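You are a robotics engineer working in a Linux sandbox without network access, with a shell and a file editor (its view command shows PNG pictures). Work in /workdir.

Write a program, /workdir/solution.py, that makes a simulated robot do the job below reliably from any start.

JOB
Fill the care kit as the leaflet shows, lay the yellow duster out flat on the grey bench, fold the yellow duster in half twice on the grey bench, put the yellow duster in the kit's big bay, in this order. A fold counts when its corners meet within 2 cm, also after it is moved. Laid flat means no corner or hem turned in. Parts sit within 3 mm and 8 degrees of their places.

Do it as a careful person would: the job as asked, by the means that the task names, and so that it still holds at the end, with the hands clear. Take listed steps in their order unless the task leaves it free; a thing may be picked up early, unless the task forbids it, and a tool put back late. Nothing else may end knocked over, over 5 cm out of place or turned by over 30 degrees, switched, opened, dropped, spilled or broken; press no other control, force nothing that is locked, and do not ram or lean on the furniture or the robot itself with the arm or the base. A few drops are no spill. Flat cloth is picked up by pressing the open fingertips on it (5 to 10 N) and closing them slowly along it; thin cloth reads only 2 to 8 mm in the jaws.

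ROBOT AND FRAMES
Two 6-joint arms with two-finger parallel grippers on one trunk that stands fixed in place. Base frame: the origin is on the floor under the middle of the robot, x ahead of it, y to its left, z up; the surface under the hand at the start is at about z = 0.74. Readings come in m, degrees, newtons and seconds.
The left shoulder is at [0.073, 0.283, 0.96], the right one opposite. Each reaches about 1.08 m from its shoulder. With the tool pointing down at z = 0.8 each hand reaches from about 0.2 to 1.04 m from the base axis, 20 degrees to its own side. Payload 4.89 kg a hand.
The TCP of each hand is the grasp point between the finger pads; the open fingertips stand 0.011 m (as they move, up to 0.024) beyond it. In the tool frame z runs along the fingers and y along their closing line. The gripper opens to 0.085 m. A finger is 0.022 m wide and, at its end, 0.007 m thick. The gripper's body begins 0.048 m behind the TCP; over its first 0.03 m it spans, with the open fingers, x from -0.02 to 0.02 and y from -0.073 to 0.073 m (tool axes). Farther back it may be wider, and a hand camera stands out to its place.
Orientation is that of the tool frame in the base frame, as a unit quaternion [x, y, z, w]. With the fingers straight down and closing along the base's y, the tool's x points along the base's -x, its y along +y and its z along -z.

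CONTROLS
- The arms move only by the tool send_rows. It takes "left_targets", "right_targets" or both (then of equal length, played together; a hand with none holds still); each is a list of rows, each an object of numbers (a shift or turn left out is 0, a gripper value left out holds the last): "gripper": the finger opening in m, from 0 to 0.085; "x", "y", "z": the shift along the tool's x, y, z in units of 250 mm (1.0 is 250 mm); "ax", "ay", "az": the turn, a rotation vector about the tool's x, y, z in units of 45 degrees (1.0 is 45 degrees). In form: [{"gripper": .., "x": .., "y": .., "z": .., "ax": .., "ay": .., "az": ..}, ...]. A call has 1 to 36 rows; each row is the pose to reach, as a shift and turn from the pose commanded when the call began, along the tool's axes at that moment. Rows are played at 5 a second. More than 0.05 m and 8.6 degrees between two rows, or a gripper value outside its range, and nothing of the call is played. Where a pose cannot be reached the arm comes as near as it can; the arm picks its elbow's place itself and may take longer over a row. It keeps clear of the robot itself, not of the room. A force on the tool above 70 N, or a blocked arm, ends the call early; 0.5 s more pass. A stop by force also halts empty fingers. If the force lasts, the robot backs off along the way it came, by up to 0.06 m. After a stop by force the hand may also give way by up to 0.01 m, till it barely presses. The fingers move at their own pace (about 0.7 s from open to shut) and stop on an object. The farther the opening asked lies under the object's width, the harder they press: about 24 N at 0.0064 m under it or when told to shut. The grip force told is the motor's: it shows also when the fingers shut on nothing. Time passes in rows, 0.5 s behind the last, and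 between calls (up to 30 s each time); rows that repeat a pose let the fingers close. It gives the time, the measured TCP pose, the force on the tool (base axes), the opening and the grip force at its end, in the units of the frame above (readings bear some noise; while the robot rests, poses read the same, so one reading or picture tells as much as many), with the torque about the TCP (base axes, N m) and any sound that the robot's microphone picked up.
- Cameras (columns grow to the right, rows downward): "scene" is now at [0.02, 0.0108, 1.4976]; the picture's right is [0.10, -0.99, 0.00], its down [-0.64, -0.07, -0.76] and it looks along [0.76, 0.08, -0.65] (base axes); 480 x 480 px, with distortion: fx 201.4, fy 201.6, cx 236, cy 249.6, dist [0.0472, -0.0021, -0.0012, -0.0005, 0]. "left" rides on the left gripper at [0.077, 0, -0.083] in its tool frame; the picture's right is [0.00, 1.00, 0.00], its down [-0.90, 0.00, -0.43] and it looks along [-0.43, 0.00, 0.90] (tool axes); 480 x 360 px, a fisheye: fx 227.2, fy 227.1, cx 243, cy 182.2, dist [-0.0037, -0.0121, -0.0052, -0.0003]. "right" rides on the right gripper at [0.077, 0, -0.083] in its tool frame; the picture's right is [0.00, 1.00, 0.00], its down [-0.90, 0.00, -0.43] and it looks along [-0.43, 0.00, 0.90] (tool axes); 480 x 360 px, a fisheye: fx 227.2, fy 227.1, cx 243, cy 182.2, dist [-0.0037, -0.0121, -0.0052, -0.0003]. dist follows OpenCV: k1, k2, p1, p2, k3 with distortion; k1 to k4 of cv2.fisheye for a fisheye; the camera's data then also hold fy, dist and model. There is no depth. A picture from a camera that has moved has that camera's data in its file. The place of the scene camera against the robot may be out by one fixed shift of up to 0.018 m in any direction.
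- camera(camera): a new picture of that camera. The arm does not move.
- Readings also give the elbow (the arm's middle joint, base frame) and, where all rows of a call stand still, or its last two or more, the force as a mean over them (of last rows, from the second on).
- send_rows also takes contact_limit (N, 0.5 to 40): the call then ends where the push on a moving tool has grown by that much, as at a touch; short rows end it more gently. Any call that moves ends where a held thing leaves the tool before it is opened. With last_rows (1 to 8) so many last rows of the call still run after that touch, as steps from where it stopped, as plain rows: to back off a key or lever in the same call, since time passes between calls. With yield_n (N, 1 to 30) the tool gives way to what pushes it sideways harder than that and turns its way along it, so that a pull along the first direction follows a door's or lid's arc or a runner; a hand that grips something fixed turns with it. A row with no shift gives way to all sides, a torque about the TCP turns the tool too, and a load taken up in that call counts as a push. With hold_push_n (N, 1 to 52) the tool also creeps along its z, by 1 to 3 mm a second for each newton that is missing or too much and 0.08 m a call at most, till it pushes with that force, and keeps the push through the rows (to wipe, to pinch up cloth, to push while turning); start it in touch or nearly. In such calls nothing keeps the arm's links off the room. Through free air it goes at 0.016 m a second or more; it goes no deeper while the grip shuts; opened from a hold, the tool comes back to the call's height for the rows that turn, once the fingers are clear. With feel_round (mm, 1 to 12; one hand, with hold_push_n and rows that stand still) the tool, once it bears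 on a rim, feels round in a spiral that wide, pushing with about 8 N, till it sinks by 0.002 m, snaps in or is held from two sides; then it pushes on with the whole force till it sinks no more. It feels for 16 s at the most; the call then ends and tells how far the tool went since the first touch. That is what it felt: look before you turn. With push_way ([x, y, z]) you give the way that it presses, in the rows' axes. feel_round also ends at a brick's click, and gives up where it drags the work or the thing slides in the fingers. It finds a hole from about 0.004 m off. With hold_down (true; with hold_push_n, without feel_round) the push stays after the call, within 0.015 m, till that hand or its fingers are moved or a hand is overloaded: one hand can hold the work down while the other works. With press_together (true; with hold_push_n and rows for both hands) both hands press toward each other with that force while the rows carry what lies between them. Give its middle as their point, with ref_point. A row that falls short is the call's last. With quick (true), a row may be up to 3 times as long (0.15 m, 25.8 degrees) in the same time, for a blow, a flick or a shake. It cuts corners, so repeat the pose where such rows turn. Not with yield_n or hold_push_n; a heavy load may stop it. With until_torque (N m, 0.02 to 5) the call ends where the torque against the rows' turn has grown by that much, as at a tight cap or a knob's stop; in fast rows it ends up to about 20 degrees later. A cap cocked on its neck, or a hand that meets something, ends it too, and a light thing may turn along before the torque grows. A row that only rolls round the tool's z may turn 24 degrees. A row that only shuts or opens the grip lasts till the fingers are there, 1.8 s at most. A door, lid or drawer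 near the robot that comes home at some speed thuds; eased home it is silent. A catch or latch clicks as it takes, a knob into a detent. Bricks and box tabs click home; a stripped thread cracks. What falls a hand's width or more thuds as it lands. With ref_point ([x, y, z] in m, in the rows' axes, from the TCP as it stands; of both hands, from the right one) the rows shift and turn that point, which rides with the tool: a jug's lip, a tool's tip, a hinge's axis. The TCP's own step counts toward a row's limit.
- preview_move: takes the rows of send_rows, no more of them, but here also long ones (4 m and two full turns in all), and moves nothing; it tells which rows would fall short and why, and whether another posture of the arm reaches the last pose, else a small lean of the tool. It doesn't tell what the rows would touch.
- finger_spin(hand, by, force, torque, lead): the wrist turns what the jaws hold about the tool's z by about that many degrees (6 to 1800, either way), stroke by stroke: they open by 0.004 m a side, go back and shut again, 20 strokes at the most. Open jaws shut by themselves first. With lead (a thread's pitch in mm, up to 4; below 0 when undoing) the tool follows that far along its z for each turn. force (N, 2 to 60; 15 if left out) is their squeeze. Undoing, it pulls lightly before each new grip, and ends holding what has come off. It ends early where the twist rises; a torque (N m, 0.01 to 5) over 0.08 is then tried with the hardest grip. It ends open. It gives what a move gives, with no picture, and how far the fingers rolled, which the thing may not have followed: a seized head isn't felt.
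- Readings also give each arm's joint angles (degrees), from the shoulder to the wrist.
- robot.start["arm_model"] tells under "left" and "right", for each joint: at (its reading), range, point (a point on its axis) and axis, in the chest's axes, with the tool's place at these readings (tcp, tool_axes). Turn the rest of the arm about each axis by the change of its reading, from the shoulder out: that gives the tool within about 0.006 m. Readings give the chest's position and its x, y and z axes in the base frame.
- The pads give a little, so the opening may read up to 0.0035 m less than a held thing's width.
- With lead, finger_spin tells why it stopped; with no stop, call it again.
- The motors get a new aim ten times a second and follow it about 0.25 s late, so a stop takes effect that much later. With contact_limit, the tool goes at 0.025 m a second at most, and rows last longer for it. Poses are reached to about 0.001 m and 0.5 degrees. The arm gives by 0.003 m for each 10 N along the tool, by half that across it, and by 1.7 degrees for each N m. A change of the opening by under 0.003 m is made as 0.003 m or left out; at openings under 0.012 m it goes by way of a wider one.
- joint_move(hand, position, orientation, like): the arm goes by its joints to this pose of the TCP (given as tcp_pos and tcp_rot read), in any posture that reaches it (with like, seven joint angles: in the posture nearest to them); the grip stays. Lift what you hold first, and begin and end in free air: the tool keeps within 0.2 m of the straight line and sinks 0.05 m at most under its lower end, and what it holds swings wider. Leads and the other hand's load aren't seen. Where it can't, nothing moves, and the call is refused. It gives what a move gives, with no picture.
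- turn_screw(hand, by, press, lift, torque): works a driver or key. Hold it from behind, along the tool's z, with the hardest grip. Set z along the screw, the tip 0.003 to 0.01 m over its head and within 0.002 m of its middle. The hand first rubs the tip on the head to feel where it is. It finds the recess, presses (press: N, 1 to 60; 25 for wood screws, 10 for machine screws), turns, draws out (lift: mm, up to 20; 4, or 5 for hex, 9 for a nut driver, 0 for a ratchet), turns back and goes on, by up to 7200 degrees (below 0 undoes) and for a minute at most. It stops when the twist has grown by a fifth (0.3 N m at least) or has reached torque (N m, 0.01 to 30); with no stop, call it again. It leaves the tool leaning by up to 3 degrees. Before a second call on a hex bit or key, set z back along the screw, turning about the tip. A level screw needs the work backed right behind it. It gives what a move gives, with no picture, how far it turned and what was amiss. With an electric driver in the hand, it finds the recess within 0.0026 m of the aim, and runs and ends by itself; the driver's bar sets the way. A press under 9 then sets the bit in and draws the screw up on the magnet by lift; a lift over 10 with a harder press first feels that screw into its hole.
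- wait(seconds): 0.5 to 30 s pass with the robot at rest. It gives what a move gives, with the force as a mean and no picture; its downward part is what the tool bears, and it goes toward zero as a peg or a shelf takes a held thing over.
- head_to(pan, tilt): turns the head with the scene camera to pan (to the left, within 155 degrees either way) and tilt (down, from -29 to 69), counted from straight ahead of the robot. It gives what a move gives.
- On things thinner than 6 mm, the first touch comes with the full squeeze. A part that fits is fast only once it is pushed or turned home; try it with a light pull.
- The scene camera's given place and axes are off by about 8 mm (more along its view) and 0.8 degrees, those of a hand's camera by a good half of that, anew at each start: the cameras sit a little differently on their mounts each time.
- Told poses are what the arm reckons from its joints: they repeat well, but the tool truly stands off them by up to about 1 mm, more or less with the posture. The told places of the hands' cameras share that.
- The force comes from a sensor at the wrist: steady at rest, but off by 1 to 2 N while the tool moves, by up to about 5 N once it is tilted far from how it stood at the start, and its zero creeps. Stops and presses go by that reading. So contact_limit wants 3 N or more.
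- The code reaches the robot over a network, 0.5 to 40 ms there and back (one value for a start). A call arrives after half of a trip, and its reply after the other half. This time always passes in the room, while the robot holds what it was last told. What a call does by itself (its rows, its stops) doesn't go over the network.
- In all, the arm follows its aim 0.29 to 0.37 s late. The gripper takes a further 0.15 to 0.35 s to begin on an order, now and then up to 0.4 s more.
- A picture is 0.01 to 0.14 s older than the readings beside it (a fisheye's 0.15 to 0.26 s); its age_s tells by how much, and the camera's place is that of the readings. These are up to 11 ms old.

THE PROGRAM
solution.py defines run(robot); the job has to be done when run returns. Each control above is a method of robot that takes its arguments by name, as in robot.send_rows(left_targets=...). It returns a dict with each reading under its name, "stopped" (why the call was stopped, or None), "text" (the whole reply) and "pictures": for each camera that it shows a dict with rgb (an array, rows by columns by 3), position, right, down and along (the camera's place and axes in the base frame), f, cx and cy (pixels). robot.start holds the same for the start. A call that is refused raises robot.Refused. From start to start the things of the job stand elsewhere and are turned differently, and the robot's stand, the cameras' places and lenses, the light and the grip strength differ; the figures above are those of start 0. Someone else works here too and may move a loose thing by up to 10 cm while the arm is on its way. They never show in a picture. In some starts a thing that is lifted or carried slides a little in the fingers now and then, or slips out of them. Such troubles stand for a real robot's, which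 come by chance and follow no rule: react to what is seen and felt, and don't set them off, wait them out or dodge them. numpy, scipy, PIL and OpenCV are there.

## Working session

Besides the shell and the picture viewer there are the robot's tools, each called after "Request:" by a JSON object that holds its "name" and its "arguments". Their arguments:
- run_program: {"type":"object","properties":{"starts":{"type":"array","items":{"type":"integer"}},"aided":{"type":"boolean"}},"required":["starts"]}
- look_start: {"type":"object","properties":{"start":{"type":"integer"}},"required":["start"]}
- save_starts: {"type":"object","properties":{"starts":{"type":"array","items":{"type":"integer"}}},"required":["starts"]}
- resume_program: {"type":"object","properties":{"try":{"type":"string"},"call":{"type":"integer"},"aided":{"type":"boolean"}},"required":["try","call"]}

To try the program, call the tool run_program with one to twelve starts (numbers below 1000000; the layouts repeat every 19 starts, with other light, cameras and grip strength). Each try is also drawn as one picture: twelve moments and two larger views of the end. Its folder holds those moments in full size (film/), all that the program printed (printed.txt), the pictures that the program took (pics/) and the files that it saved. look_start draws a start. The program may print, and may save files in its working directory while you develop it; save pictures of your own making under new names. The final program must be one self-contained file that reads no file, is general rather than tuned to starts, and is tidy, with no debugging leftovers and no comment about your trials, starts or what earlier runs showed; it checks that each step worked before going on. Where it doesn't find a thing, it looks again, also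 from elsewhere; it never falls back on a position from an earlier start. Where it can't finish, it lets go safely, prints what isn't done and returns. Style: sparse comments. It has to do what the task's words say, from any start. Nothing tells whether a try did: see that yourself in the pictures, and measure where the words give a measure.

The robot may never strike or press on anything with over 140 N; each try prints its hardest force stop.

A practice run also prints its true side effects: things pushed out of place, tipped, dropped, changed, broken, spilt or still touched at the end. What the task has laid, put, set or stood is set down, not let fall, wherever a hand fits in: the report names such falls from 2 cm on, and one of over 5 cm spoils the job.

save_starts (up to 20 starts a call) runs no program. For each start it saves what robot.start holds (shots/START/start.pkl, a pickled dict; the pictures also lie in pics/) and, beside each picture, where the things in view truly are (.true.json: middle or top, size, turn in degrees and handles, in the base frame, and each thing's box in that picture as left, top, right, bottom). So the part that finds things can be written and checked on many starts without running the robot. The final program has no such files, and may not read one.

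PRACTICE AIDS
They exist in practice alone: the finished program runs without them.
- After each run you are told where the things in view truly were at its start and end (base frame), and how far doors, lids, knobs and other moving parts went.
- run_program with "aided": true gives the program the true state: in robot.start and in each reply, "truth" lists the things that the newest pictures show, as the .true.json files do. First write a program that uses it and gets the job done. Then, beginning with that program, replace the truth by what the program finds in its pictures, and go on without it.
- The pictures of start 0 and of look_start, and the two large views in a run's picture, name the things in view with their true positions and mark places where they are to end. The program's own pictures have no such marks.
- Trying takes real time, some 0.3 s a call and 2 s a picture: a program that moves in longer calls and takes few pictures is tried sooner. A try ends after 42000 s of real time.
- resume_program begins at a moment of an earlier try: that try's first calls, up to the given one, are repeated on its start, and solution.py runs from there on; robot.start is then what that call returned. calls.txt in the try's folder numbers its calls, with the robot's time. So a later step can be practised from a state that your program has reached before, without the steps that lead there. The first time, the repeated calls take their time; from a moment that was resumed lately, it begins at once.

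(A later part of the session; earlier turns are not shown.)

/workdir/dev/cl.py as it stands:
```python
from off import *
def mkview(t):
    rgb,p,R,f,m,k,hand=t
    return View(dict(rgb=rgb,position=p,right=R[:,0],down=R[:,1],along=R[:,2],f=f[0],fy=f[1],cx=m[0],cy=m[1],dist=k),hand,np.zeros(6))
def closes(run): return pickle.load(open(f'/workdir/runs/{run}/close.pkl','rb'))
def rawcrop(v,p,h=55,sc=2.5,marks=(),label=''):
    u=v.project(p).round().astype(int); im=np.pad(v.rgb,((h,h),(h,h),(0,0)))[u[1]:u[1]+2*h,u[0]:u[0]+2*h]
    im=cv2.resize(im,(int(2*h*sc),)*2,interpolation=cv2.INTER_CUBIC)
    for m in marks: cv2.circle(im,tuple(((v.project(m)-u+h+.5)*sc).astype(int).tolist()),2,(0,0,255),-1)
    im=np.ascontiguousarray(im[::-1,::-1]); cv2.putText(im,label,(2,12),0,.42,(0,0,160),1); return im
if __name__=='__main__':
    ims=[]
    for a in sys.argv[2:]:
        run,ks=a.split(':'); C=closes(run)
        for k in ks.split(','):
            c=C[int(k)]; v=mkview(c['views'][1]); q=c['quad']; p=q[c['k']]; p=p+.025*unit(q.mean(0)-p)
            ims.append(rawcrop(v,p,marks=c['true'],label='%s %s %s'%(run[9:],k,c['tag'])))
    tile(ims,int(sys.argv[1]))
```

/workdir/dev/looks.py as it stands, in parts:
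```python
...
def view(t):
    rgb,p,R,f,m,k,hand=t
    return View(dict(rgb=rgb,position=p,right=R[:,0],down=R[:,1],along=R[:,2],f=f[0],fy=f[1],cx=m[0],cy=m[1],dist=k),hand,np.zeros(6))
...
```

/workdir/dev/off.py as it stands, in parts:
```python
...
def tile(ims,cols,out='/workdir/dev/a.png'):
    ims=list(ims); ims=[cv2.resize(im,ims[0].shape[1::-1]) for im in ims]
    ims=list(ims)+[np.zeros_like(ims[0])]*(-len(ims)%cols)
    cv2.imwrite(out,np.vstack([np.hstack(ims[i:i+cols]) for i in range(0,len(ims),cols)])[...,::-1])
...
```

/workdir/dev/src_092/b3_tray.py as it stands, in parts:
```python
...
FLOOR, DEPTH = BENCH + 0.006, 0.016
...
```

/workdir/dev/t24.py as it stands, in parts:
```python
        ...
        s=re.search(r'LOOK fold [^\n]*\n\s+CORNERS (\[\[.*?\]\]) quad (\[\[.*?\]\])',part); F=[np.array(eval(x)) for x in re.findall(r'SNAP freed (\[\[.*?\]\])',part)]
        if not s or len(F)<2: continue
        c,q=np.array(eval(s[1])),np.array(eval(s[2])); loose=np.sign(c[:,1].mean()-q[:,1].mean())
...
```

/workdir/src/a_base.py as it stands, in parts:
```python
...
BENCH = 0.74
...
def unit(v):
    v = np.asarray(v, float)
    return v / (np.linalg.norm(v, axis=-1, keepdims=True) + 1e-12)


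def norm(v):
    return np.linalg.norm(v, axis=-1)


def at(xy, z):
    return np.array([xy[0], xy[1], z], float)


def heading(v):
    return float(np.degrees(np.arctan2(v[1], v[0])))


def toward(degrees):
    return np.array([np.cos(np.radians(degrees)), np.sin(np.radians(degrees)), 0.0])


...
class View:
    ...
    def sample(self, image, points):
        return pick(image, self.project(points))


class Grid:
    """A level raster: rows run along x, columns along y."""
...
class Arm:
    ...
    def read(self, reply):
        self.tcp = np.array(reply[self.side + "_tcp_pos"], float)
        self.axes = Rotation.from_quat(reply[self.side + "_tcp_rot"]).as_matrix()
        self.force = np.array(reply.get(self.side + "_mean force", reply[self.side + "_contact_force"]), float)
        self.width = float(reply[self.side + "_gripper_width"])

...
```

```bash
cd /workdir/dev; cat > t26.py <<'E'
from cl import *
import glob
R=[]
for d in sorted(glob.glob('/workdir/runs/09[3-9]*/close.pkl')):
    run=d.split('/')[3]
    for i,c in enumerate(closes(run)):
        t=c['true']; D=norm(t[:,None]-t).max()*1000; D2=norm((t[:,None]-t)[...,:2]).max()*1000
        R.append((D,run,i,c['tag'],c['side'],D2,np.ptp(t[:,2])*1000,len(c['views'])))
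for r in sorted(R): print('%.0f %s:%d %s %s xy %.0f z %.0f n%d'%r,end=' | ')
E
python3 t26.py
```

```text
7 094_start211:0 packet right xy 5 z 4 n2 | 7 094_start309:1 packet right xy 6 z 5 n2 | 8 093_start300:8 bay-patted right xy 7 z 5 n2 | 8 093_start1027:9 bay-patted right xy 7 z 7 n2 | 8 093_start1018:7 bay right xy 6 z 7 n2 | 8 093_start1018:8 bay left xy 6 z 7 n1 | 8 093_start300:6 bay left xy 7 z 6 n2 | 8 093_start300:7 bay right xy 7 z 6 n2 | 9 094_start314:1 packet right xy 7 z 7 n2 | 9 094_start314:2 bay left xy 7 z 8 n2 | 9 093_start1033:17 bay-patted left xy 9 z 5 n1 | 9 093_start1033:15 bay right xy 9 z 5 n2 | 9 093_start1033:16 bay left xy 9 z 5 n1 | 9 093_start300:4 packet left xy 8 z 6 n2 | 9 093_start300:5 packet right xy 8 z 6 n2 | 9 094_start309:2 bay left xy 8 z 6 n2 | 9 093_start1027:7 bay left xy 8 z 7 n2 | 9 093_start1027:8 bay right xy 8 z 7 n2 | 9 094_start1029:0 packet right xy 7 z 9 n2 | 10 093_start302:13 packet right xy 9 z 8 n2 | 10 093_start302:14 packet left xy 9 z 8 n2 | 10 093_start300:13 packet left xy 6 z 8 n2 | 10 093_start300:14 packet right xy 6 z 8 n2 | 10 093_start1018:5 packet right xy 7 z 7 n2 | 10 093_start1018:6 packet left xy 7 z 7 n2 | 10 093_start1018:9 bay-patted left xy 8 z 7 n1 | 10 093_start302:15 bay right xy 10 z 7 n2 | 10 093_start302:16 bay left xy 10 z 7 n1 | 10 093_start302:17 bay-patted left xy 10 z 7 n1 | 10 093_start1027:5 packet left xy 10 z 8 n2 | 10 093_start1027:6 packet right xy 10 z 8 n2 | 11 094_start310:0 packet left xy 11 z 5 n2 | 11 093_start1033:13 packet right xy 11 z 7 n2 | 11 093_start1033:14 packet left xy 11 z 7 n2 | 11 094_start309:0 packet right xy 11 z 4 n2 | 11 094_start305:0 packet right xy 8 z 9 n2 | 11 094_start310:1 packet left xy 11 z 6 n2 | 11 094_start1033:0 packet left xy 9 z 9 n2 |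 12 093_start1031:4 packet left xy 10 z 6 n2 | 12 093_start1031:5 packet right xy 10 z 6 n2 | 12 093_start1031:6 bay left xy 10 z 6 n2 | 12 093_start1031:7 bay right xy 10 z 6 n2 | 12 093_start303:4 packet left xy 11 z 8 n2 | 12 093_start303:5 packet right xy 11 z 8 n2 | 12 093_start300:17 bay-patted right xy 7 z 10 n2 | 12 093_start1029:17 bay-patted right xy 11 z 9 n2 | 12 093_start1026:14 packet left xy 11 z 4 n2 | 12 093_start1026:15 packet right xy 11 z 4 n2 | 12 093_start1026:6 bay left xy 12 z 6 n2 | 12 093_start1026:7 bay right xy 12 z 6 n2 | 13 093_start1029:15 bay left xy 11 z 10 n2 | 13 093_start1029:16 bay right xy 11 z 10 n2 | 13 094_start305:1 packet right xy 11 z 6 n2 | 13 094_start310:2 bay left xy 9 z 9 n1 | 13 093_start303:15 bay left xy 13 z 6 n2 | 13 093_start303:16 bay right xy 13 z 6 n2 | 13 094_start305:2 bay left xy 11 z 8 n2 | 13 093_start1026:8 bay-patted right xy 13 z 6 n2 | 13 093_start1033:6 bay right xy 11 z 11 n2 | 13 093_start1033:7 bay left xy 11 z 11 n1 | 13 093_start1033:8 bay-patted left xy 11 z 10 n1 | 13 093_start1026:16 bay left xy 13 z 4 n2 | 13 093_start1026:17 bay right xy 13 z 4 n2 | 13 093_start304:6 bay left xy 11 z 9 n2 | 13 093_start304:7 bay right xy 11 z 9 n2 | 14 093_start303:6 bay left xy 14 z 7 n2 | 14 093_start303:7 bay right xy 14 z 7 n2 | 14 093_start1029:4 packet left xy 13 z 8 n2 | 14 093_start1029:5 packet right xy 13 z 8 n2 | 14 094_start1018:2 bay left xy 11 z 8 n1 | 14 094_start1026:0 packet right xy 12 z 10 n2 | 14 094_start1027:1 packet right xy 14 z 6 n2 | 14 094_start1018:1 packet left xy 13 z 6 n2 | 14 093_start303:13 packet left xy 14 z 4 n2 | 14 093_start303:14 packet right xy 14 z 4 n2 | 14 093_start301:4 packet right xy 14 z 5 n2 | 14 093_start301:5 packet left xy 14 z 5 n2 | 14 093_start1026:4 packet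 left xy 14 z 5 n2 | 14 093_start1026:5 packet right xy 14 z 5 n2 | 14 093_start1026:18 bay-patted right xy 14 z 4 n2 | 14 093_start301:18 bay-patted left xy 14 z 8 n1 | 15 093_start1029:6 bay left xy 13 z 10 n2 | 15 093_start1029:7 bay right xy 13 z 10 n2 | 15 093_start301:16 bay right xy 14 z 9 n2 | 15 093_start301:17 bay left xy 14 z 9 n1 | 15 093_start303:17 bay-patted right xy 15 z 4 n2 | 15 093_start301:14 packet right xy 15 z 7 n2 | 15 093_start301:15 packet left xy 15 z 7 n2 | 15 093_start302:4 packet right xy 14 z 12 n2 | 15 093_start302:5 packet left xy 14 z 12 n2 | 16 093_start211:5 packet left xy 16 z 8 n2 | 16 093_start211:6 packet right xy 16 z 8 n2 | 16 093_start304:4 packet left xy 14 z 8 n2 | 16 093_start304:5 packet right xy 14 z 8 n2 | 16 094_start314:0 packet right xy 12 z 10 n2 | 16 093_start302:6 bay right xy 13 z 13 n2 | 16 093_start302:7 bay left xy 13 z 13 n1 | 16 093_start302:8 bay-patted left xy 13 z 13 n1 | 16 093_start301:6 bay right xy 16 z 6 n2 | 16 093_start301:7 bay left xy 16 z 6 n1 | 16 093_start301:8 bay-patted left xy 16 z 6 n1 | 16 094_start302:0 packet left xy 14 z 7 n2 | 16 093_start303:8 bay-patted right xy 16 z 5 n2 | 16 093_start300:15 bay left xy 7 z 15 n2 | 16 093_start300:16 bay right xy 7 z 15 n2 | 17 093_start1029:13 packet left xy 13 z 10 n2 | 17 093_start1029:14 packet right xy 13 z 10 n2 | 17 093_start211:19 bay-patted right xy 14 z 11 n2 | 17 094_start1018:0 packet left xy 17 z 2 n2 | 17 093_start211:7 bay left xy 17 z 6 n2 | 17 093_start211:8 bay right xy 17 z 6 n2 | 17 093_start1029:8 bay-patted right xy 16 z 6 n2 | 17 093_start211:9 bay-patted right xy 17 z 6 n2 | 18 093_start1033:4 packet right xy 17 z 9 n2 | 18 093_start1033:5 packet left xy 17 z 9 n2 | 18 093_start211:15 packet left xy 13 z 12 n2 | 18 093_start211:16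 packet right xy 13 z 12 n2 | 18 093_start211:17 bay left xy 14 z 12 n2 | 18 093_start211:18 bay right xy 14 z 12 n2 | 19 094_start304:0 packet right xy 18 z 3 n2 | 19 094_start1029:1 packet right xy 16 z 9 n2 | 19 093_start1018:15 packet right xy 19 z 17 n2 | 19 093_start1018:16 packet left xy 19 z 17 n2 | 20 094_start302:1 bay left xy 18 z 9 n1 | 20 093_start304:8 bay-patted right xy 19 z 8 n2 | 21 094_start1033:2 bay left xy 18 z 10 n1 | 21 094_start1029:2 bay left xy 20 z 8 n2 | 22 094_start1033:1 packet left xy 20 z 10 n2 | 25 093_start304:16 bay left xy 21 z 15 n2 | 25 093_start304:17 bay right xy 21 z 15 n2 | 26 093_start1018:17 bay left xy 25 z 8 n1 | 26 093_start1018:18 bay-patted left xy 25 z 7 n1 | 28 093_start304:14 packet left xy 23 z 16 n2 | 28 093_start304:15 packet right xy 23 z 16 n2 | 28 093_start304:18 bay-patted right xy 25 z 15 n2 | 31 094_start1027:0 packet right xy 22 z 24 n2 | 313 093_start1027:0 strip right xy 313 z 15 n2 | 313 093_start1027:1 strip left xy 313 z 15 n2 | 314 093_start303:0 strip right xy 314 z 5 n2 | 314 093_start303:1 strip left xy 314 z 5 n2 | 314 093_start303:2 strip right xy 314 z 5 n2 | 314 093_start303:3 strip left xy 314 z 5 n2 | 314 093_start300:0 strip right xy 314 z 5 n2 | 314 093_start300:1 strip left xy 314 z 5 n2 | 314 093_start300:2 strip right xy 314 z 5 n2 | 314 093_start300:3 strip left xy 314 z 5 n2 | 315 093_start1026:11 strip-patted left xy 315 z 8 n2 | 315 093_start1026:12 strip right xy 315 z 8 n2 | 315 093_start1026:13 strip left xy 315 z 8 n2 | 315 093_start211:4 strip-patted left xy 315 z 16 n2 | 316 093_start301:0 strip left xy 316 z 2 n2 | 316 093_start301:1 strip right xy 316 z 2 n2 | 316 093_start301:2 strip left xy 316 z 2 n2 | 316 093_start301:3 strip right xy 316 z 2 n2 | 316 093_start303:9 strip right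 xy 316 z 2 n2 | 316 093_start303:10 strip left xy 316 z 2 n2 | 316 093_start303:11 strip right xy 316 z 2 n2 | 316 093_start303:12 strip left xy 316 z 2 n2 | 316 093_start1018:0 strip left xy 316 z 10 n2 | 316 093_start1018:1 strip right xy 316 z 10 n2 | 316 093_start1018:2 strip left xy 316 z 10 n2 | 316 093_start1018:3 strip right xy 316 z 10 n2 | 316 093_start1018:14 strip-patted right xy 316 z 11 n2 | 316 093_start301:11 strip-patted right xy 316 z 5 n2 | 316 093_start301:12 strip left xy 316 z 5 n2 | 316 093_start301:13 strip right xy 316 z 5 n2 | 316 093_start211:0 strip right xy 316 z 16 n2 | 316 093_start211:1 strip left xy 316 z 16 n2 | 316 093_start211:2 strip right xy 316 z 16 n2 | 316 093_start211:3 strip left xy 316 z 16 n2 | 316 093_start1018:10 strip left xy 316 z 11 n2 | 316 093_start1018:11 strip right xy 316 z 11 n2 | 316 093_start1018:12 strip left xy 316 z 11 n2 | 316 093_start1018:13 strip right xy 316 z 11 n2 | 316 093_start1027:2 strip-patted left xy 316 z 5 n2 | 316 093_start1027:3 strip right xy 316 z 5 n2 | 316 093_start1027:4 strip left xy 316 z 5 n2 | 316 093_start302:9 strip left xy 316 z 3 n2 | 316 093_start302:10 strip right xy 316 z 3 n2 | 316 093_start302:11 strip left xy 316 z 3 n2 | 316 093_start302:12 strip right xy 316 z 3 n2 | 316 093_start301:9 strip left xy 316 z 11 n2 | 316 093_start301:10 strip right xy 316 z 11 n2 | 316 093_start1018:4 strip-patted right xy 316 z 7 n2 | 316 093_start304:9 strip right xy 316 z 14 n2 | 316 093_start304:10 strip left xy 316 z 14 n2 | 316 093_start304:11 strip right xy 316 z 14 n2 | 316 093_start304:12 strip left xy 316 z 14 n2 | 317 093_start1026:0 strip right xy 317 z 6 n2 | 317 093_start1026:1 strip left xy 317 z 6 n2 | 317 093_start1026:2 strip right xy 317 z 6 n2 | 317 093_start1026:3 strip left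 xy 317 z 6 n2 | 317 093_start1029:0 strip right xy 317 z 4 n2 | 317 093_start1029:1 strip left xy 317 z 4 n2 | 317 093_start1029:2 strip right xy 317 z 4 n2 | 317 093_start1029:3 strip left xy 317 z 4 n2 | 318 093_start304:0 strip right xy 318 z 1 n2 | 318 093_start304:1 strip left xy 318 z 1 n2 | 318 093_start304:2 strip right xy 318 z 1 n2 | 318 093_start304:3 strip left xy 318 z 1 n2 | 318 093_start1033:9 strip left xy 318 z 6 n2 | 318 093_start1033:10 strip right xy 318 z 6 n2 | 318 093_start1033:11 strip left xy 318 z 6 n2 | 318 093_start1033:12 strip right xy 318 z 6 n2 | 318 093_start1026:9 strip right xy 318 z 10 n2 | 318 093_start1026:10 strip left xy 318 z 10 n2 | 318 093_start304:13 strip-patted left xy 318 z 11 n2 | 319 093_start1029:9 strip right xy 319 z 3 n2 | 319 093_start1029:10 strip left xy 319 z 3 n2 | 319 093_start1029:11 strip right xy 319 z 3 n2 | 319 093_start1029:12 strip left xy 319 z 3 n2 | 319 093_start1031:0 strip right xy 319 z 3 n2 | 319 093_start1031:1 strip left xy 319 z 3 n2 | 319 093_start1031:2 strip right xy 319 z 3 n2 | 319 093_start1031:3 strip left xy 319 z 3 n2 | 319 093_start1033:0 strip left xy 319 z 4 n2 | 319 093_start1033:1 strip right xy 319 z 4 n2 | 319 093_start1033:2 strip left xy 319 z 4 n2 | 319 093_start1033:3 strip right xy 319 z 4 n2 | 319 093_start302:0 strip left xy 319 z 7 n2 | 319 093_start302:1 strip right xy 319 z 7 n2 | 319 093_start302:2 strip left xy 319 z 7 n2 | 319 093_start302:3 strip right xy 319 z 7 n2 | 319 093_start211:10 strip right xy 319 z 10 n2 | 319 093_start211:11 strip left xy 319 z 10 n2 | 319 093_start211:12 strip right xy 319 z 10 n2 | 319 093_start211:13 strip left xy 319 z 10 n2 | 320 093_start300:9 strip right xy 320 z 6 n2 | 320 093_start300:10 strip left xy 320 z 6 n2 | 320 093_start300:11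 strip right xy 320 z 6 n2 | 320 093_start300:12 strip left xy 320 z 6 n2 | 320 093_start211:14 strip-patted left xy 320 z 9 n2 | 
```

```bash
cd /workdir/dev; cat > cl2.py <<'E'
from cl import *
ims=[]
for a in sys.argv[2:]:
    run,ks=a.split(':'); C=closes(run)
    for k in ks.split(','):
        c=C[int(k)]; t=c['true']; D=norm(t[:,None]-t).max()*1000
        for vv in c['views']:
            v=mkview(vv); p=t.mean(0)
            ims.append(rawcrop(v,p,h=50,sc=2.6,marks=t,label='%s %s %.0f'%(run[9:],k,D)))
tile(ims,int(sys.argv[1]))
E
python3 cl2.py 6 094_start1027:0 093_start304:14,15 094_start1033:1 093_start1018:15,16 094_start1029:1 094_start304:0 093_start211:15 093_start1033:4 094_start1018:0 093_start1029:13 094_start211:0 094_start309:1 094_start1029:0
```

```text
(no output)
```

View /workdir/dev/a.png

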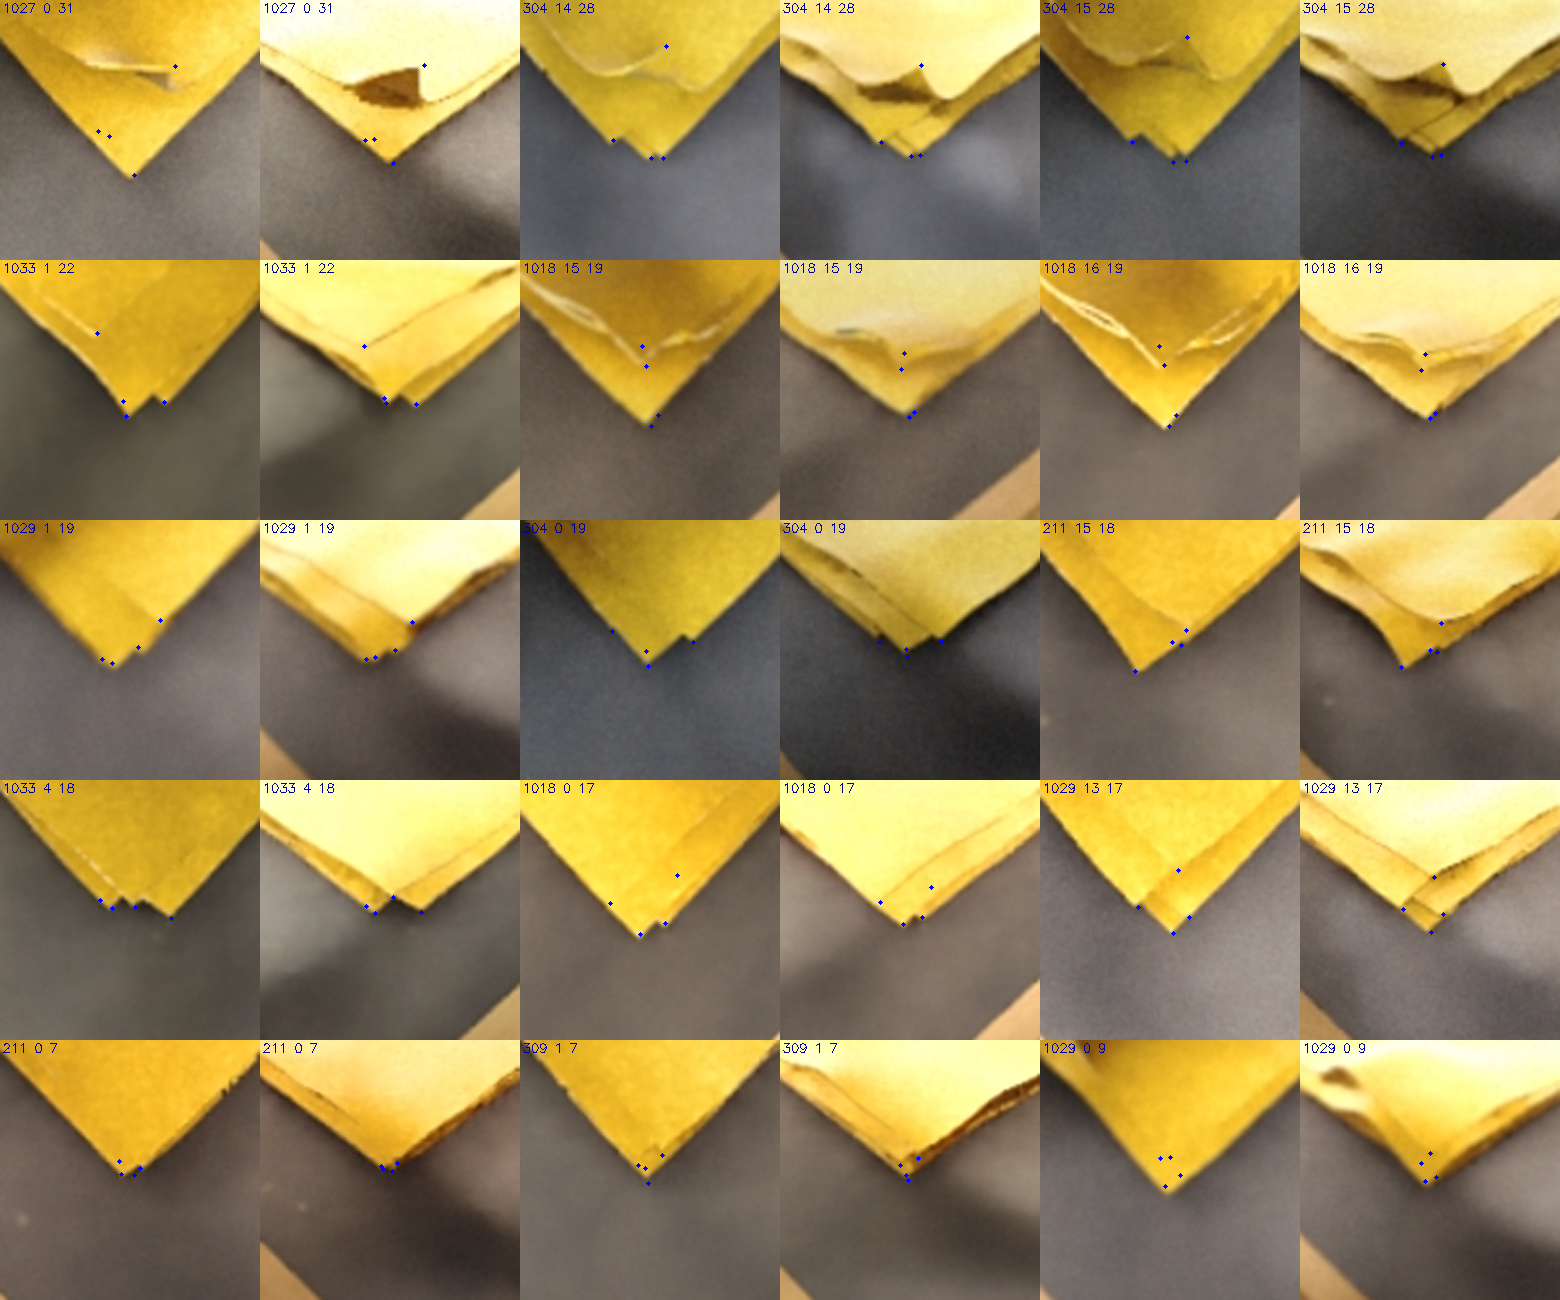

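```bash
cd /workdir/dev; cat > cl3.py <<'E'
from cl import *
import glob
def samples(tags=('packet',),pat='09[3-9]*'):
    S=[]
    for d in sorted(glob.glob(f'/workdir/runs/{pat}/close.pkl')):
        run=d.split('/')[3]
        for i,c in enumerate(closes(run)):
            if c['tag'] in tags:
                t=c['true']; c['D']=norm(t[:,None]-t).max()*1000; c['name']='%s/%s:%d'%(run[1:3],run[9:],i); c['v']=mkview(c['views'][-1]); S.append(c)
    return sorted(S,key=lambda c:-c['D'])
def rect(c):
    q,k,v=c['quad'],c['k'],c['v']; corner=at(q[k],BENCH+.002); inward=unit(unit(q[[(k+1)%4,k-1]]-q[k]).sum(0)); ways=np.array([toward(heading(inward)+s) for s in (45,-45)])
    g=Grid([-.015,-.015],[.05,.05],.0005); P=corner+g.xy@ways
    t=c['true']; tp=v.p+(t-v.p)*((corner[2]-v.p[2])/(t[:,2]-v.p[2]))[:,None]
    return g,P,(tp-corner)@ways.T
if __name__=='__main__':
    ims=[]
    for c in samples():
        g,P,T=rect(c); v=c['v']; L=np.log(v.rgb.mean(-1,dtype=np.float32)+20); I=v.sample(L,P)
        d=cv2.GaussianBlur(I,(0,0),1.0)-cv2.GaussianBlur(I,(0,0),3); gu,gv=np.gradient(d)
        gu=cv2.blur(gu,(9,1)); gv=cv2.blur(gv,(1,9))
        im=np.uint8(np.clip(np.dstack([gu,gv,0*gu])/.008,0,1)*255); im=cv2.resize(im,None,fx=1.3,fy=1.3)
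        for u in T: cv2.circle(im,tuple((((u-g.low)/g.cell+.5)*1.3)[::-1].astype(int).tolist()),2,(90,90,255),-1)
        cv2.putText(im,'%s %.0f %.0f'%(c['name'],c['D'],norm(T[:,None]-T).max()*1000),(2,11),0,.4,(255,255,255),1); ims.append(im)
    print(len(ims)); tile(ims,9)
E
python3 cl3.py
```

```text
64
```

View /workdir/dev/a.png

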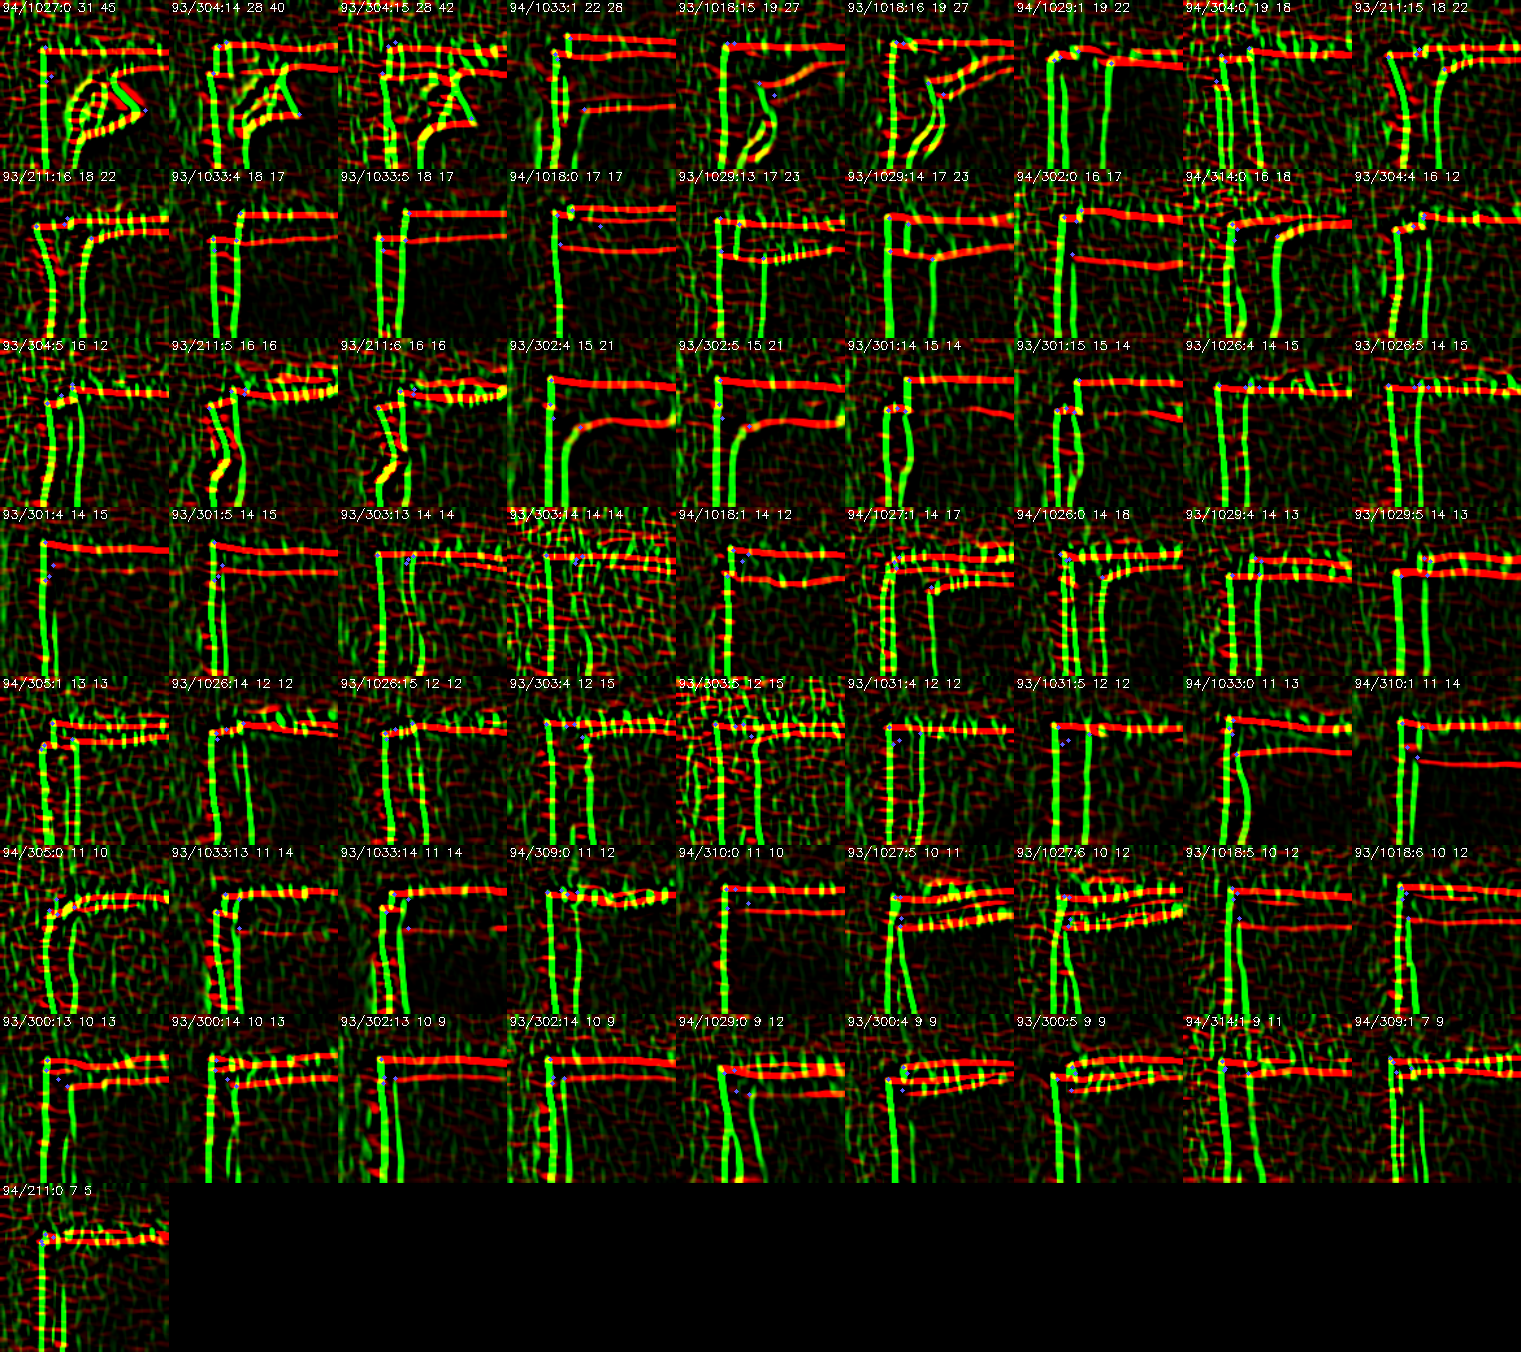

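```bash
cd /workdir/dev; cat > cl4.py <<'E'
from cl3 import *
def stagger(view, corner, inward, dbg=None):
    grid = Grid([-0.015, -0.015], [0.042, 0.042], 0.0005)
    points = corner + grid.xy @ np.array([toward(heading(inward) + side) for side in (45, -45)])
    light = view.sample(np.log(view.rgb.mean(-1, dtype=np.float32) + 20), points)
    cloth = cv2.morphologyEx(np.uint8(view.sample(view.cloth(), points) > 0.5), cv2.MORPH_OPEN, np.ones((15, 15)))
    patches = cv2.connectedComponents(cloth)[1]
    cloth = patches == patches[-1, -1]
    hems = np.zeros(grid.shape)
    for axis, rise in enumerate(np.gradient(cv2.GaussianBlur(light, (0, 0), 1) - cv2.GaussianBlur(light, (0, 0), 3))):
        rise = gaussian_filter1d(rise, 3, axis=1 - axis)
        grain = np.median(abs(rise[-50:, -50:]))
        _, lines, sizes, _ = cv2.connectedComponentsWithStats(np.uint8(rise > A + B * grain))
        hems += (lines > 0) & (sizes[lines, 2 + axis] > 22)
    free = hems[::-1, ::-1].cumsum(0).cumsum(1)[::-1, ::-1] < 12
    outer = grid.xy[cloth & (grid.xy.max(-1) < 0.022)].min(0, initial=0.02)
    d = norm(grid.xy[free] - outer)
    if dbg is not None: dbg += [hems, cloth, grid, outer, grid.xy[free][d.argmin()]]
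    return d.min()
A,B=.0008,3.2
if __name__=='__main__':
    ims=[];R=[]
    for c in samples((sys.argv[1],)):
        g,P,T=rect(c); q,k=c['quad'],c['k']; dbg=[]
        s=stagger(c['v'],at(q[k],(BENCH if c['tag']=='packet' else FLOOR)+.002),unit(q[[(k+1)%4,k-1]]-q[k]).sum(0),dbg); hems,cloth,g,o,i=dbg
        im=np.uint8(np.dstack([cloth*90,(hems>0)*255,0*hems])); im=cv2.resize(im,None,fx=1.4,fy=1.4)
        for u,col in [(u,(90,90,255)) for u in T]+[(o,(255,255,255)),(i,(255,0,255))]: cv2.circle(im,tuple((((u-g.low)/g.cell+.5)*1.4)[::-1].astype(int).tolist()),2,col,-1)
        cv2.putText(im,'%s %.0f %.0f'%(c['name'],c['D'],s*1000),(2,11),0,.4,(255,255,255),1); ims.append(im); R.append((c['D'],norm(T[:,None]-T).max()*1000,s*1000))
    tile(ims,9); R=np.array(R); print(' '.join('%.0f/%.0f'%(r[0],r[2]) for r in R)); print((R[:,2]-R[:,1]).mean(),(R[:,2]-R[:,1]).std(),np.polyfit(R[:,2],R[:,0],1))
E
python3 cl4.py packet
```

```text
31/33 28/34 28/35 22/32 19/3 19/29 19/25 19/17 18/21 18/20 18/16 18/16 17/18 17/25 17/26 16/24 16/22 16/13 16/14 16/13 16/9 15/23 15/22 15/17 15/17 14/13 14/13 14/13 14/12 14/14 14/12 14/15 14/24 14/24 14/14 14/15 13/17 12/16 12/17 12/18 12/17 12/14 12/15 11/17 11/18 11/13 11/19 11/19 11/14 11/11 10/14 10/15 10/17 10/16 10/16 10/15 10/13 10/12 9/19 9/16 9/17 9/15 7/13 7/12
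1.4756084468541495 4.8713437009048945 [0.5146 5.1185]
```

View /workdir/dev/a.png

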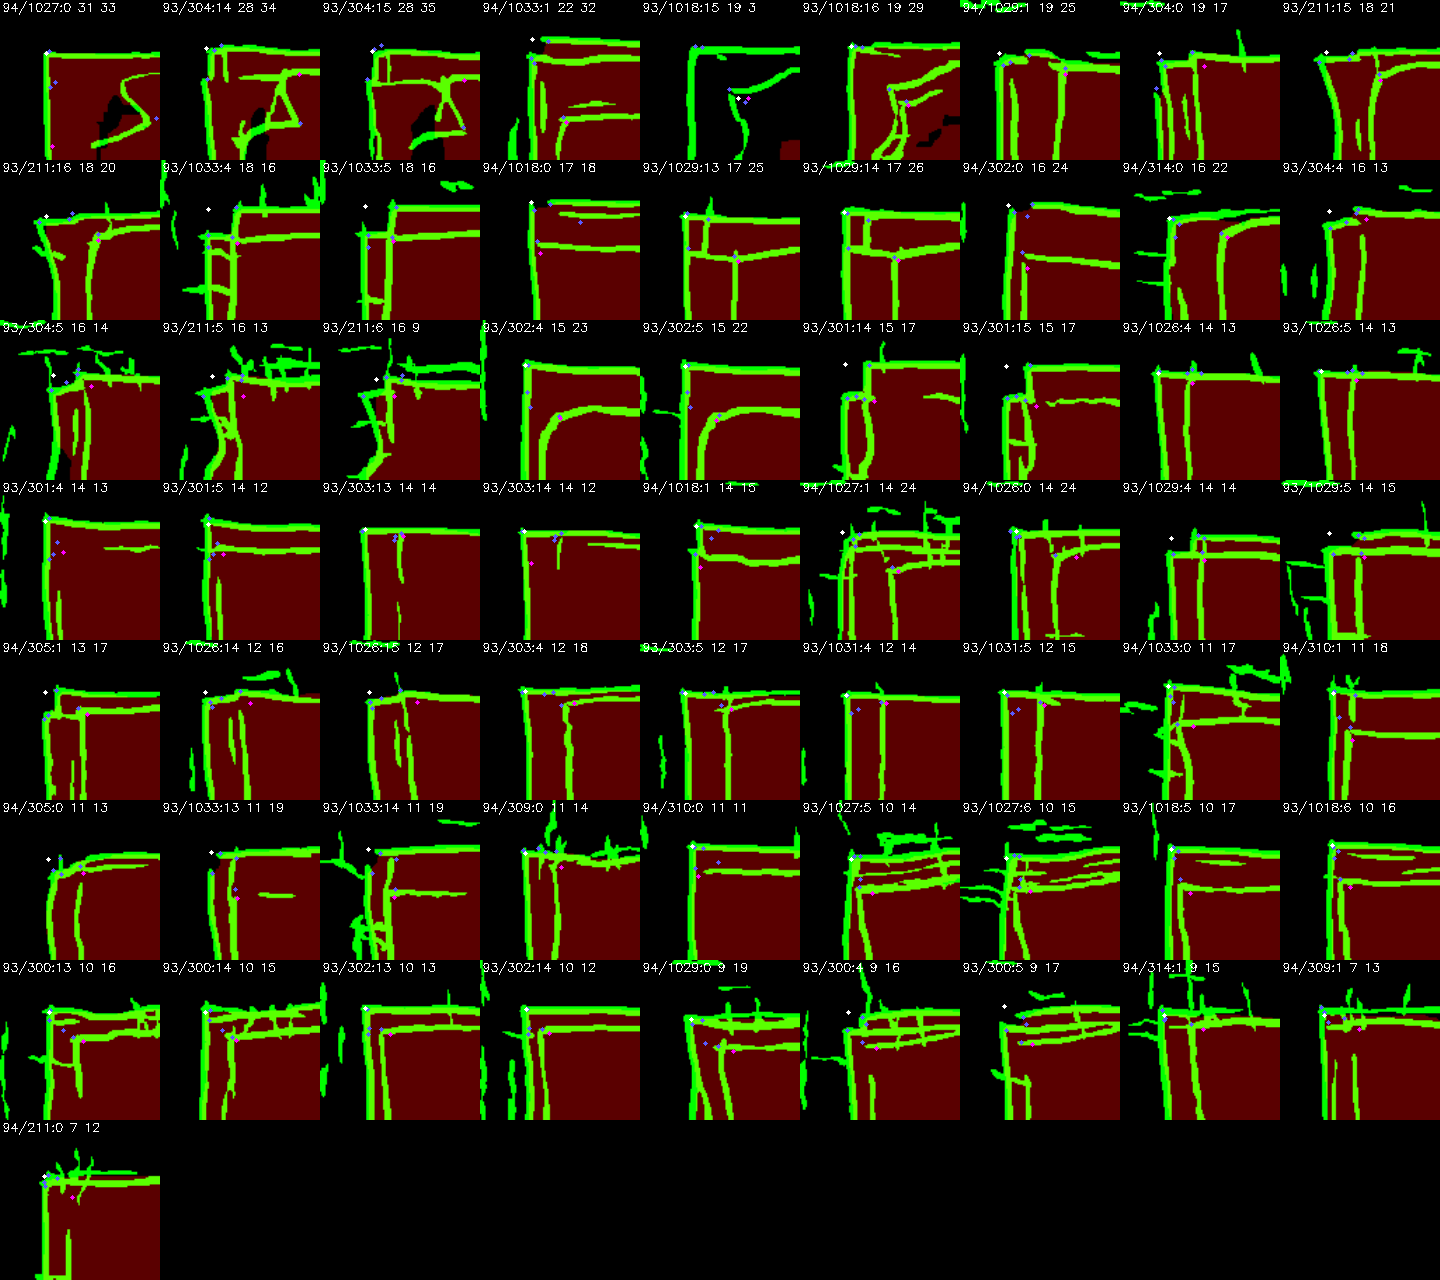

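```bash
cd /workdir/dev; cat > t27.py <<'E'
import sys,re,glob
for pre in sys.argv[1:]:
  for d in sorted(glob.glob(f'/workdir/runs/{pre}*')):
    T=open(d+'/log.txt').read()
    for r,part in enumerate(T.split('ROUND')[1:] or [T]):
        s=''
        for m in re.finditer(r'LOOK spread area (\S+)|DRAG away (\w)\w+ apart (\S+) .*?yaw (\S+)',part):
            s+=' %s'%m[1][1 if m[1][0]=='0' else 0:] if m[1] else '(%s%d)'%(m[2],float(m[3])*100)
        print(d[16:18],d[23:],r,s)
E
python3 t27.py 093 094 | awk '$3==1' | cut -c1-150
```

```text
3_ 1018 1  .26(T15) .27(T14) .26 .26(T17) .66(F26) .89(T25) .91(T28) 1.03
3_ 1026 1  .28(T14) .16(T12) .26 .27(T17) .53(F27) .97(T25) 1.02
3_ 1027 1  1.00(T26) 1.00
3_ 1029 1  .26(T12) .25(T11) .56(T28) .66(F28) 1.00(T28) 1.02(T28) 1.03
3_ 1031 1  .25(T15) .29(T17) .30(T17) .30 .33(F16) .51(F21) .56(F23) .56(F24) .53 .29(T24) .48(F26) .47 .26(F26) .36(T27)
3_ 1033 1  .30(F14) .53(T28) 1.02
3_ 211 1  .29(F14) .49(T28) 1.02
3_ 300 1  .24 .23 .23(T23) .57(T27) .57(T28) .54 .32(T28) .41(F19) .47(F23) .48(F23) .68(T27) 1.00(T27) 1.04
3_ 301 1  .24(T14) .71(F25) .97(T25) 1.00(T26) 1.01(T28) 1.02
3_ 302 1  .30(T16) .27(F18) .41(T26) .81(F28) 1.02
3_ 303 1  .28(T14) .32(T21) .32 .33(T21) .32(T19) .47(T25) .48(F25) .71(T27) 1.02
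3_ 304 1  .28(T13) .29(T15) .36(T22) .46(F22) .42(T31) .55(F21) .73(T28) 1.02
4_ 1018 1  .26(T14) .25(T14) .39(F21) .61(T27) 1.02
4_ 1026 1  .27(T14) .81(F27) 1.00(T28) 1.02
4_ 1027 1  .27(F13) .26(F17) .25 .33(T18) .58(T23) .88(T28) 1.00
4_ 1029 1  .26(T14) .82(F27) 1.01(T28) 1.01(T28) .99(T26) 1.03
4_ 1033 1  .27(T14) .29(F22) .46(T23) .99(T27) 1.03
4_ 211 1  .27(T14)
4_ 302 1  1.03
4_ 304 1  .26(T14) .24(T13) .35(F19) .33(T28) .45(F23) .48(F21) .51 .24(T21) .33(T20) .97(T27) 1.01(T28) 1.00(T27) .95(T26) .98(T28)
4_ 305 1  .27(T14) .56(T21) .67(F28) .98(T28) 1.02
4_ 309 1  .27(T14) .36(T22) .83(T25) .93(T28) .98(T28) 1.03
4_ 310 1  .27(F13) .52(T28) .51(F28) .46 .49(F27) .54(T26) .54(F21) .71(T28) 1.03
4_ 314 1  .27(T14) .79(F27) .96(T28) 1.01(T28) .96(T26) 1.00(T28) 1.02
```

```bash
cd /workdir/dev; sed -i 's/if not s or len(F)<2: continue/if not s or len(F)<1: continue\n        F=(F+F)[:2]/' t24.py; python3 t24.py 094 | cut -c1-80; python3 t25.py 094; python3 t24.py 093 090 091 | cut -c1-120
```

```text
                   far 2-1 | near 3-4 | fold2 out 2,3,4 | fold2 side | bay out |
1018.0 []           -10  -12 |   -2    3 |   -5   -1  -10 |  -10    6    5 |    
1018.1 []             2    0 |    2   -3 |   -2    3   -3 |    2    7   10 |   -
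1026.0 []            -6    0 |   -3    4 |   -3    1  -10 |   -1    3   -2 |    
1027.0 []             0    4 |   -1    1 |    0    2  -19 |    3   14    5 |    
1027.1 []            -3    1 |   -6    6 |   -2    0  -13 |    4    2   -4 |    
1029.0 []            -4   -3 |    0    4 |    1    5    0 |   -6    1   -1 |   -
1029.1 []            -8    3 |   -8   -2 |   -9   -1  -17 |    5    4    5 |   -
1033.0 []             0   -1 |    2    0 |    0    6   -2 |    0    1    3 |    
1033.1 []            -7    1 |   -5    7 |   -6   -2  -19 |    6    8    1 |   -
211.0 []              0    7 |   -1   -1 |    0    2   -2 |    5    4    5 |    
302.1 []             -4    3 |   -5    2 |   -4    1  -11 |    3    9    7 |    
304.0 []             -3   11 |   -2   -2 |   -2    0  -11 |   10   13   17 |    
305.0 []              1    5 |    3   -5 |   -1    2   -5 |    6    4    7 |    
305.1 []             -1    8 |    7   -4 |   -4    0  -10 |   11    2    8 |    
309.0 []             -4    1 |    2   -1 |   -5    7    0 |    1    0    1 |    
309.1 []              3    2 |    4   -1 |    2    1   -5 |    3   -1    1 |    
310.0 []             -6   -4 |    0    1 |   -3    2   -3 |   -4    5    5 |    
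310.1 []             -5    1 |   -4   -2 |   -6    3   -9 |    0   -4   -3 |    
314.0 []             -1    5 |   -1    2 |   -2    0  -12 |    5    9    8 |    
314.1 []              3    5 |    2   -1 |    2    3   -5 |    4    2    2 |    
mean                 -3    2 |   -1    0 |   -2    2   -8 |    2    4    4 |    
sd                    4    5 |    4    3 |    3    2    6 |    5    4    5 |    
1018.0       0   nan    26   -33    -3     0    23     6    -4    10  ||  1018.1       0   nan    26   -32     1     0    15     6    -8     8
1026.0       0   nan    27   -34    -3     2    17     6   -11     1  ||  1027.0      -2   nan    16   -34    -8     4    25     6    -6     8
1027.1      -2   nan    19   -31    -6     0    18    10   -16    -3  ||  1029.0      -2   nan    26   -32     2     0    22    10    -9     3
1029.1      -2   nan    18   -24    -4     1    19    14   -14     2  ||  1033.0       0   nan    25   -33     2     0    15     7   -12     2
1033.1       0   nan    16   -26    -8     2    20     8    -9     2  ||  211.0        0   nan    16   -28     0     0    15    10   -10     2
302.1        0   nan    25   -34    -3     0    18     6    -6     6  ||  304.0        0   nan    28   -39    -4     0    18    12    -8    10
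305.0        0   nan    24   -33    -1     0    18     4    -8     2  ||  305.1        0   nan    24   -35    -3     0    19     0   -14    -0
309.0        0   nan    29   -31     6    -0    20     2   -12     0  ||  309.1        0   nan    18   -28    -3     0    15     4   -12    -2
310.0        0   nan    25   -28     1     2    20    11   -12     7  ||  310.1        0   nan    19   -26     0     0    16     8   -18    -4
314.0        0   nan    25   -34    -5     0    17     6    -8     6  ||  314.1        0   nan    19   -28    -2     0    15     8   -14     0

fronterr drawn flange tip over lowmoved top | cornerside tipside sideover
[ -0.4   nan  22.7 -31.2  -2.1   0.7  18.2   7.3 -10.5   3. ] [0.8 nan 4.3 3.7 3.4 1.1 2.8 3.4 3.6 4. ]
[0.77895739 0.68344472 1.5836732 ] 2.158391121860004
[[nan nan nan nan nan nan nan nan nan nan]
 [nan nan nan nan nan nan nan nan nan nan]]
                   far 2-1 | near 3-4 | fold2 out 2,3,4 | fold2 side | bay out | bay side
mean                 -1    2 |   -1   -1 |   -2    6   -1 |    2   -1    0 |    1    7    1 |    1   -2   -0
sd                    3    3 |    5    3 |    2    7    7 |    2    5    5 |    2    7    7 |    2    5    5/workdir/dev/t25.py:16: RuntimeWarning: Mean of empty slice
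  A=np.array(A); print('\nfronterr drawn flange tip over lowmoved top | cornerside tipside sideover'); print(np.nanmean(A,0).round(1),np.nanstd(A,0).round(1))
numpy/lib/_nanfunctions_impl.py:2015: RuntimeWarning: Degrees of freedom <= 0 for slice.
  var = nanvar(a, axis=axis, dtype=dtype, out=out, ddof=ddof,
numpy/lib/_function_base_impl.py:571: RuntimeWarning: Mean of empty slice.
  avg = a.mean(axis, **keepdims_kw)
numpy/_core/_methods.py:136: RuntimeWarning: invalid value encountered in divide
  ret = um.true_divide(
numpy/lib/_function_base_impl.py:3057: RuntimeWarning: Degrees of freedom <= 0 for slice
  c = cov(x, y, rowvar, dtype=dtype)
numpy/lib/_function_base_impl.py:2914: RuntimeWarning: divide by zero encountered in divide
  c *= np.true_divide(1, fact)
numpy/lib/_function_base_impl.py:2914: RuntimeWarning: invalid value encountered in multiply
  c *= np.true_divide(1, fact)
```

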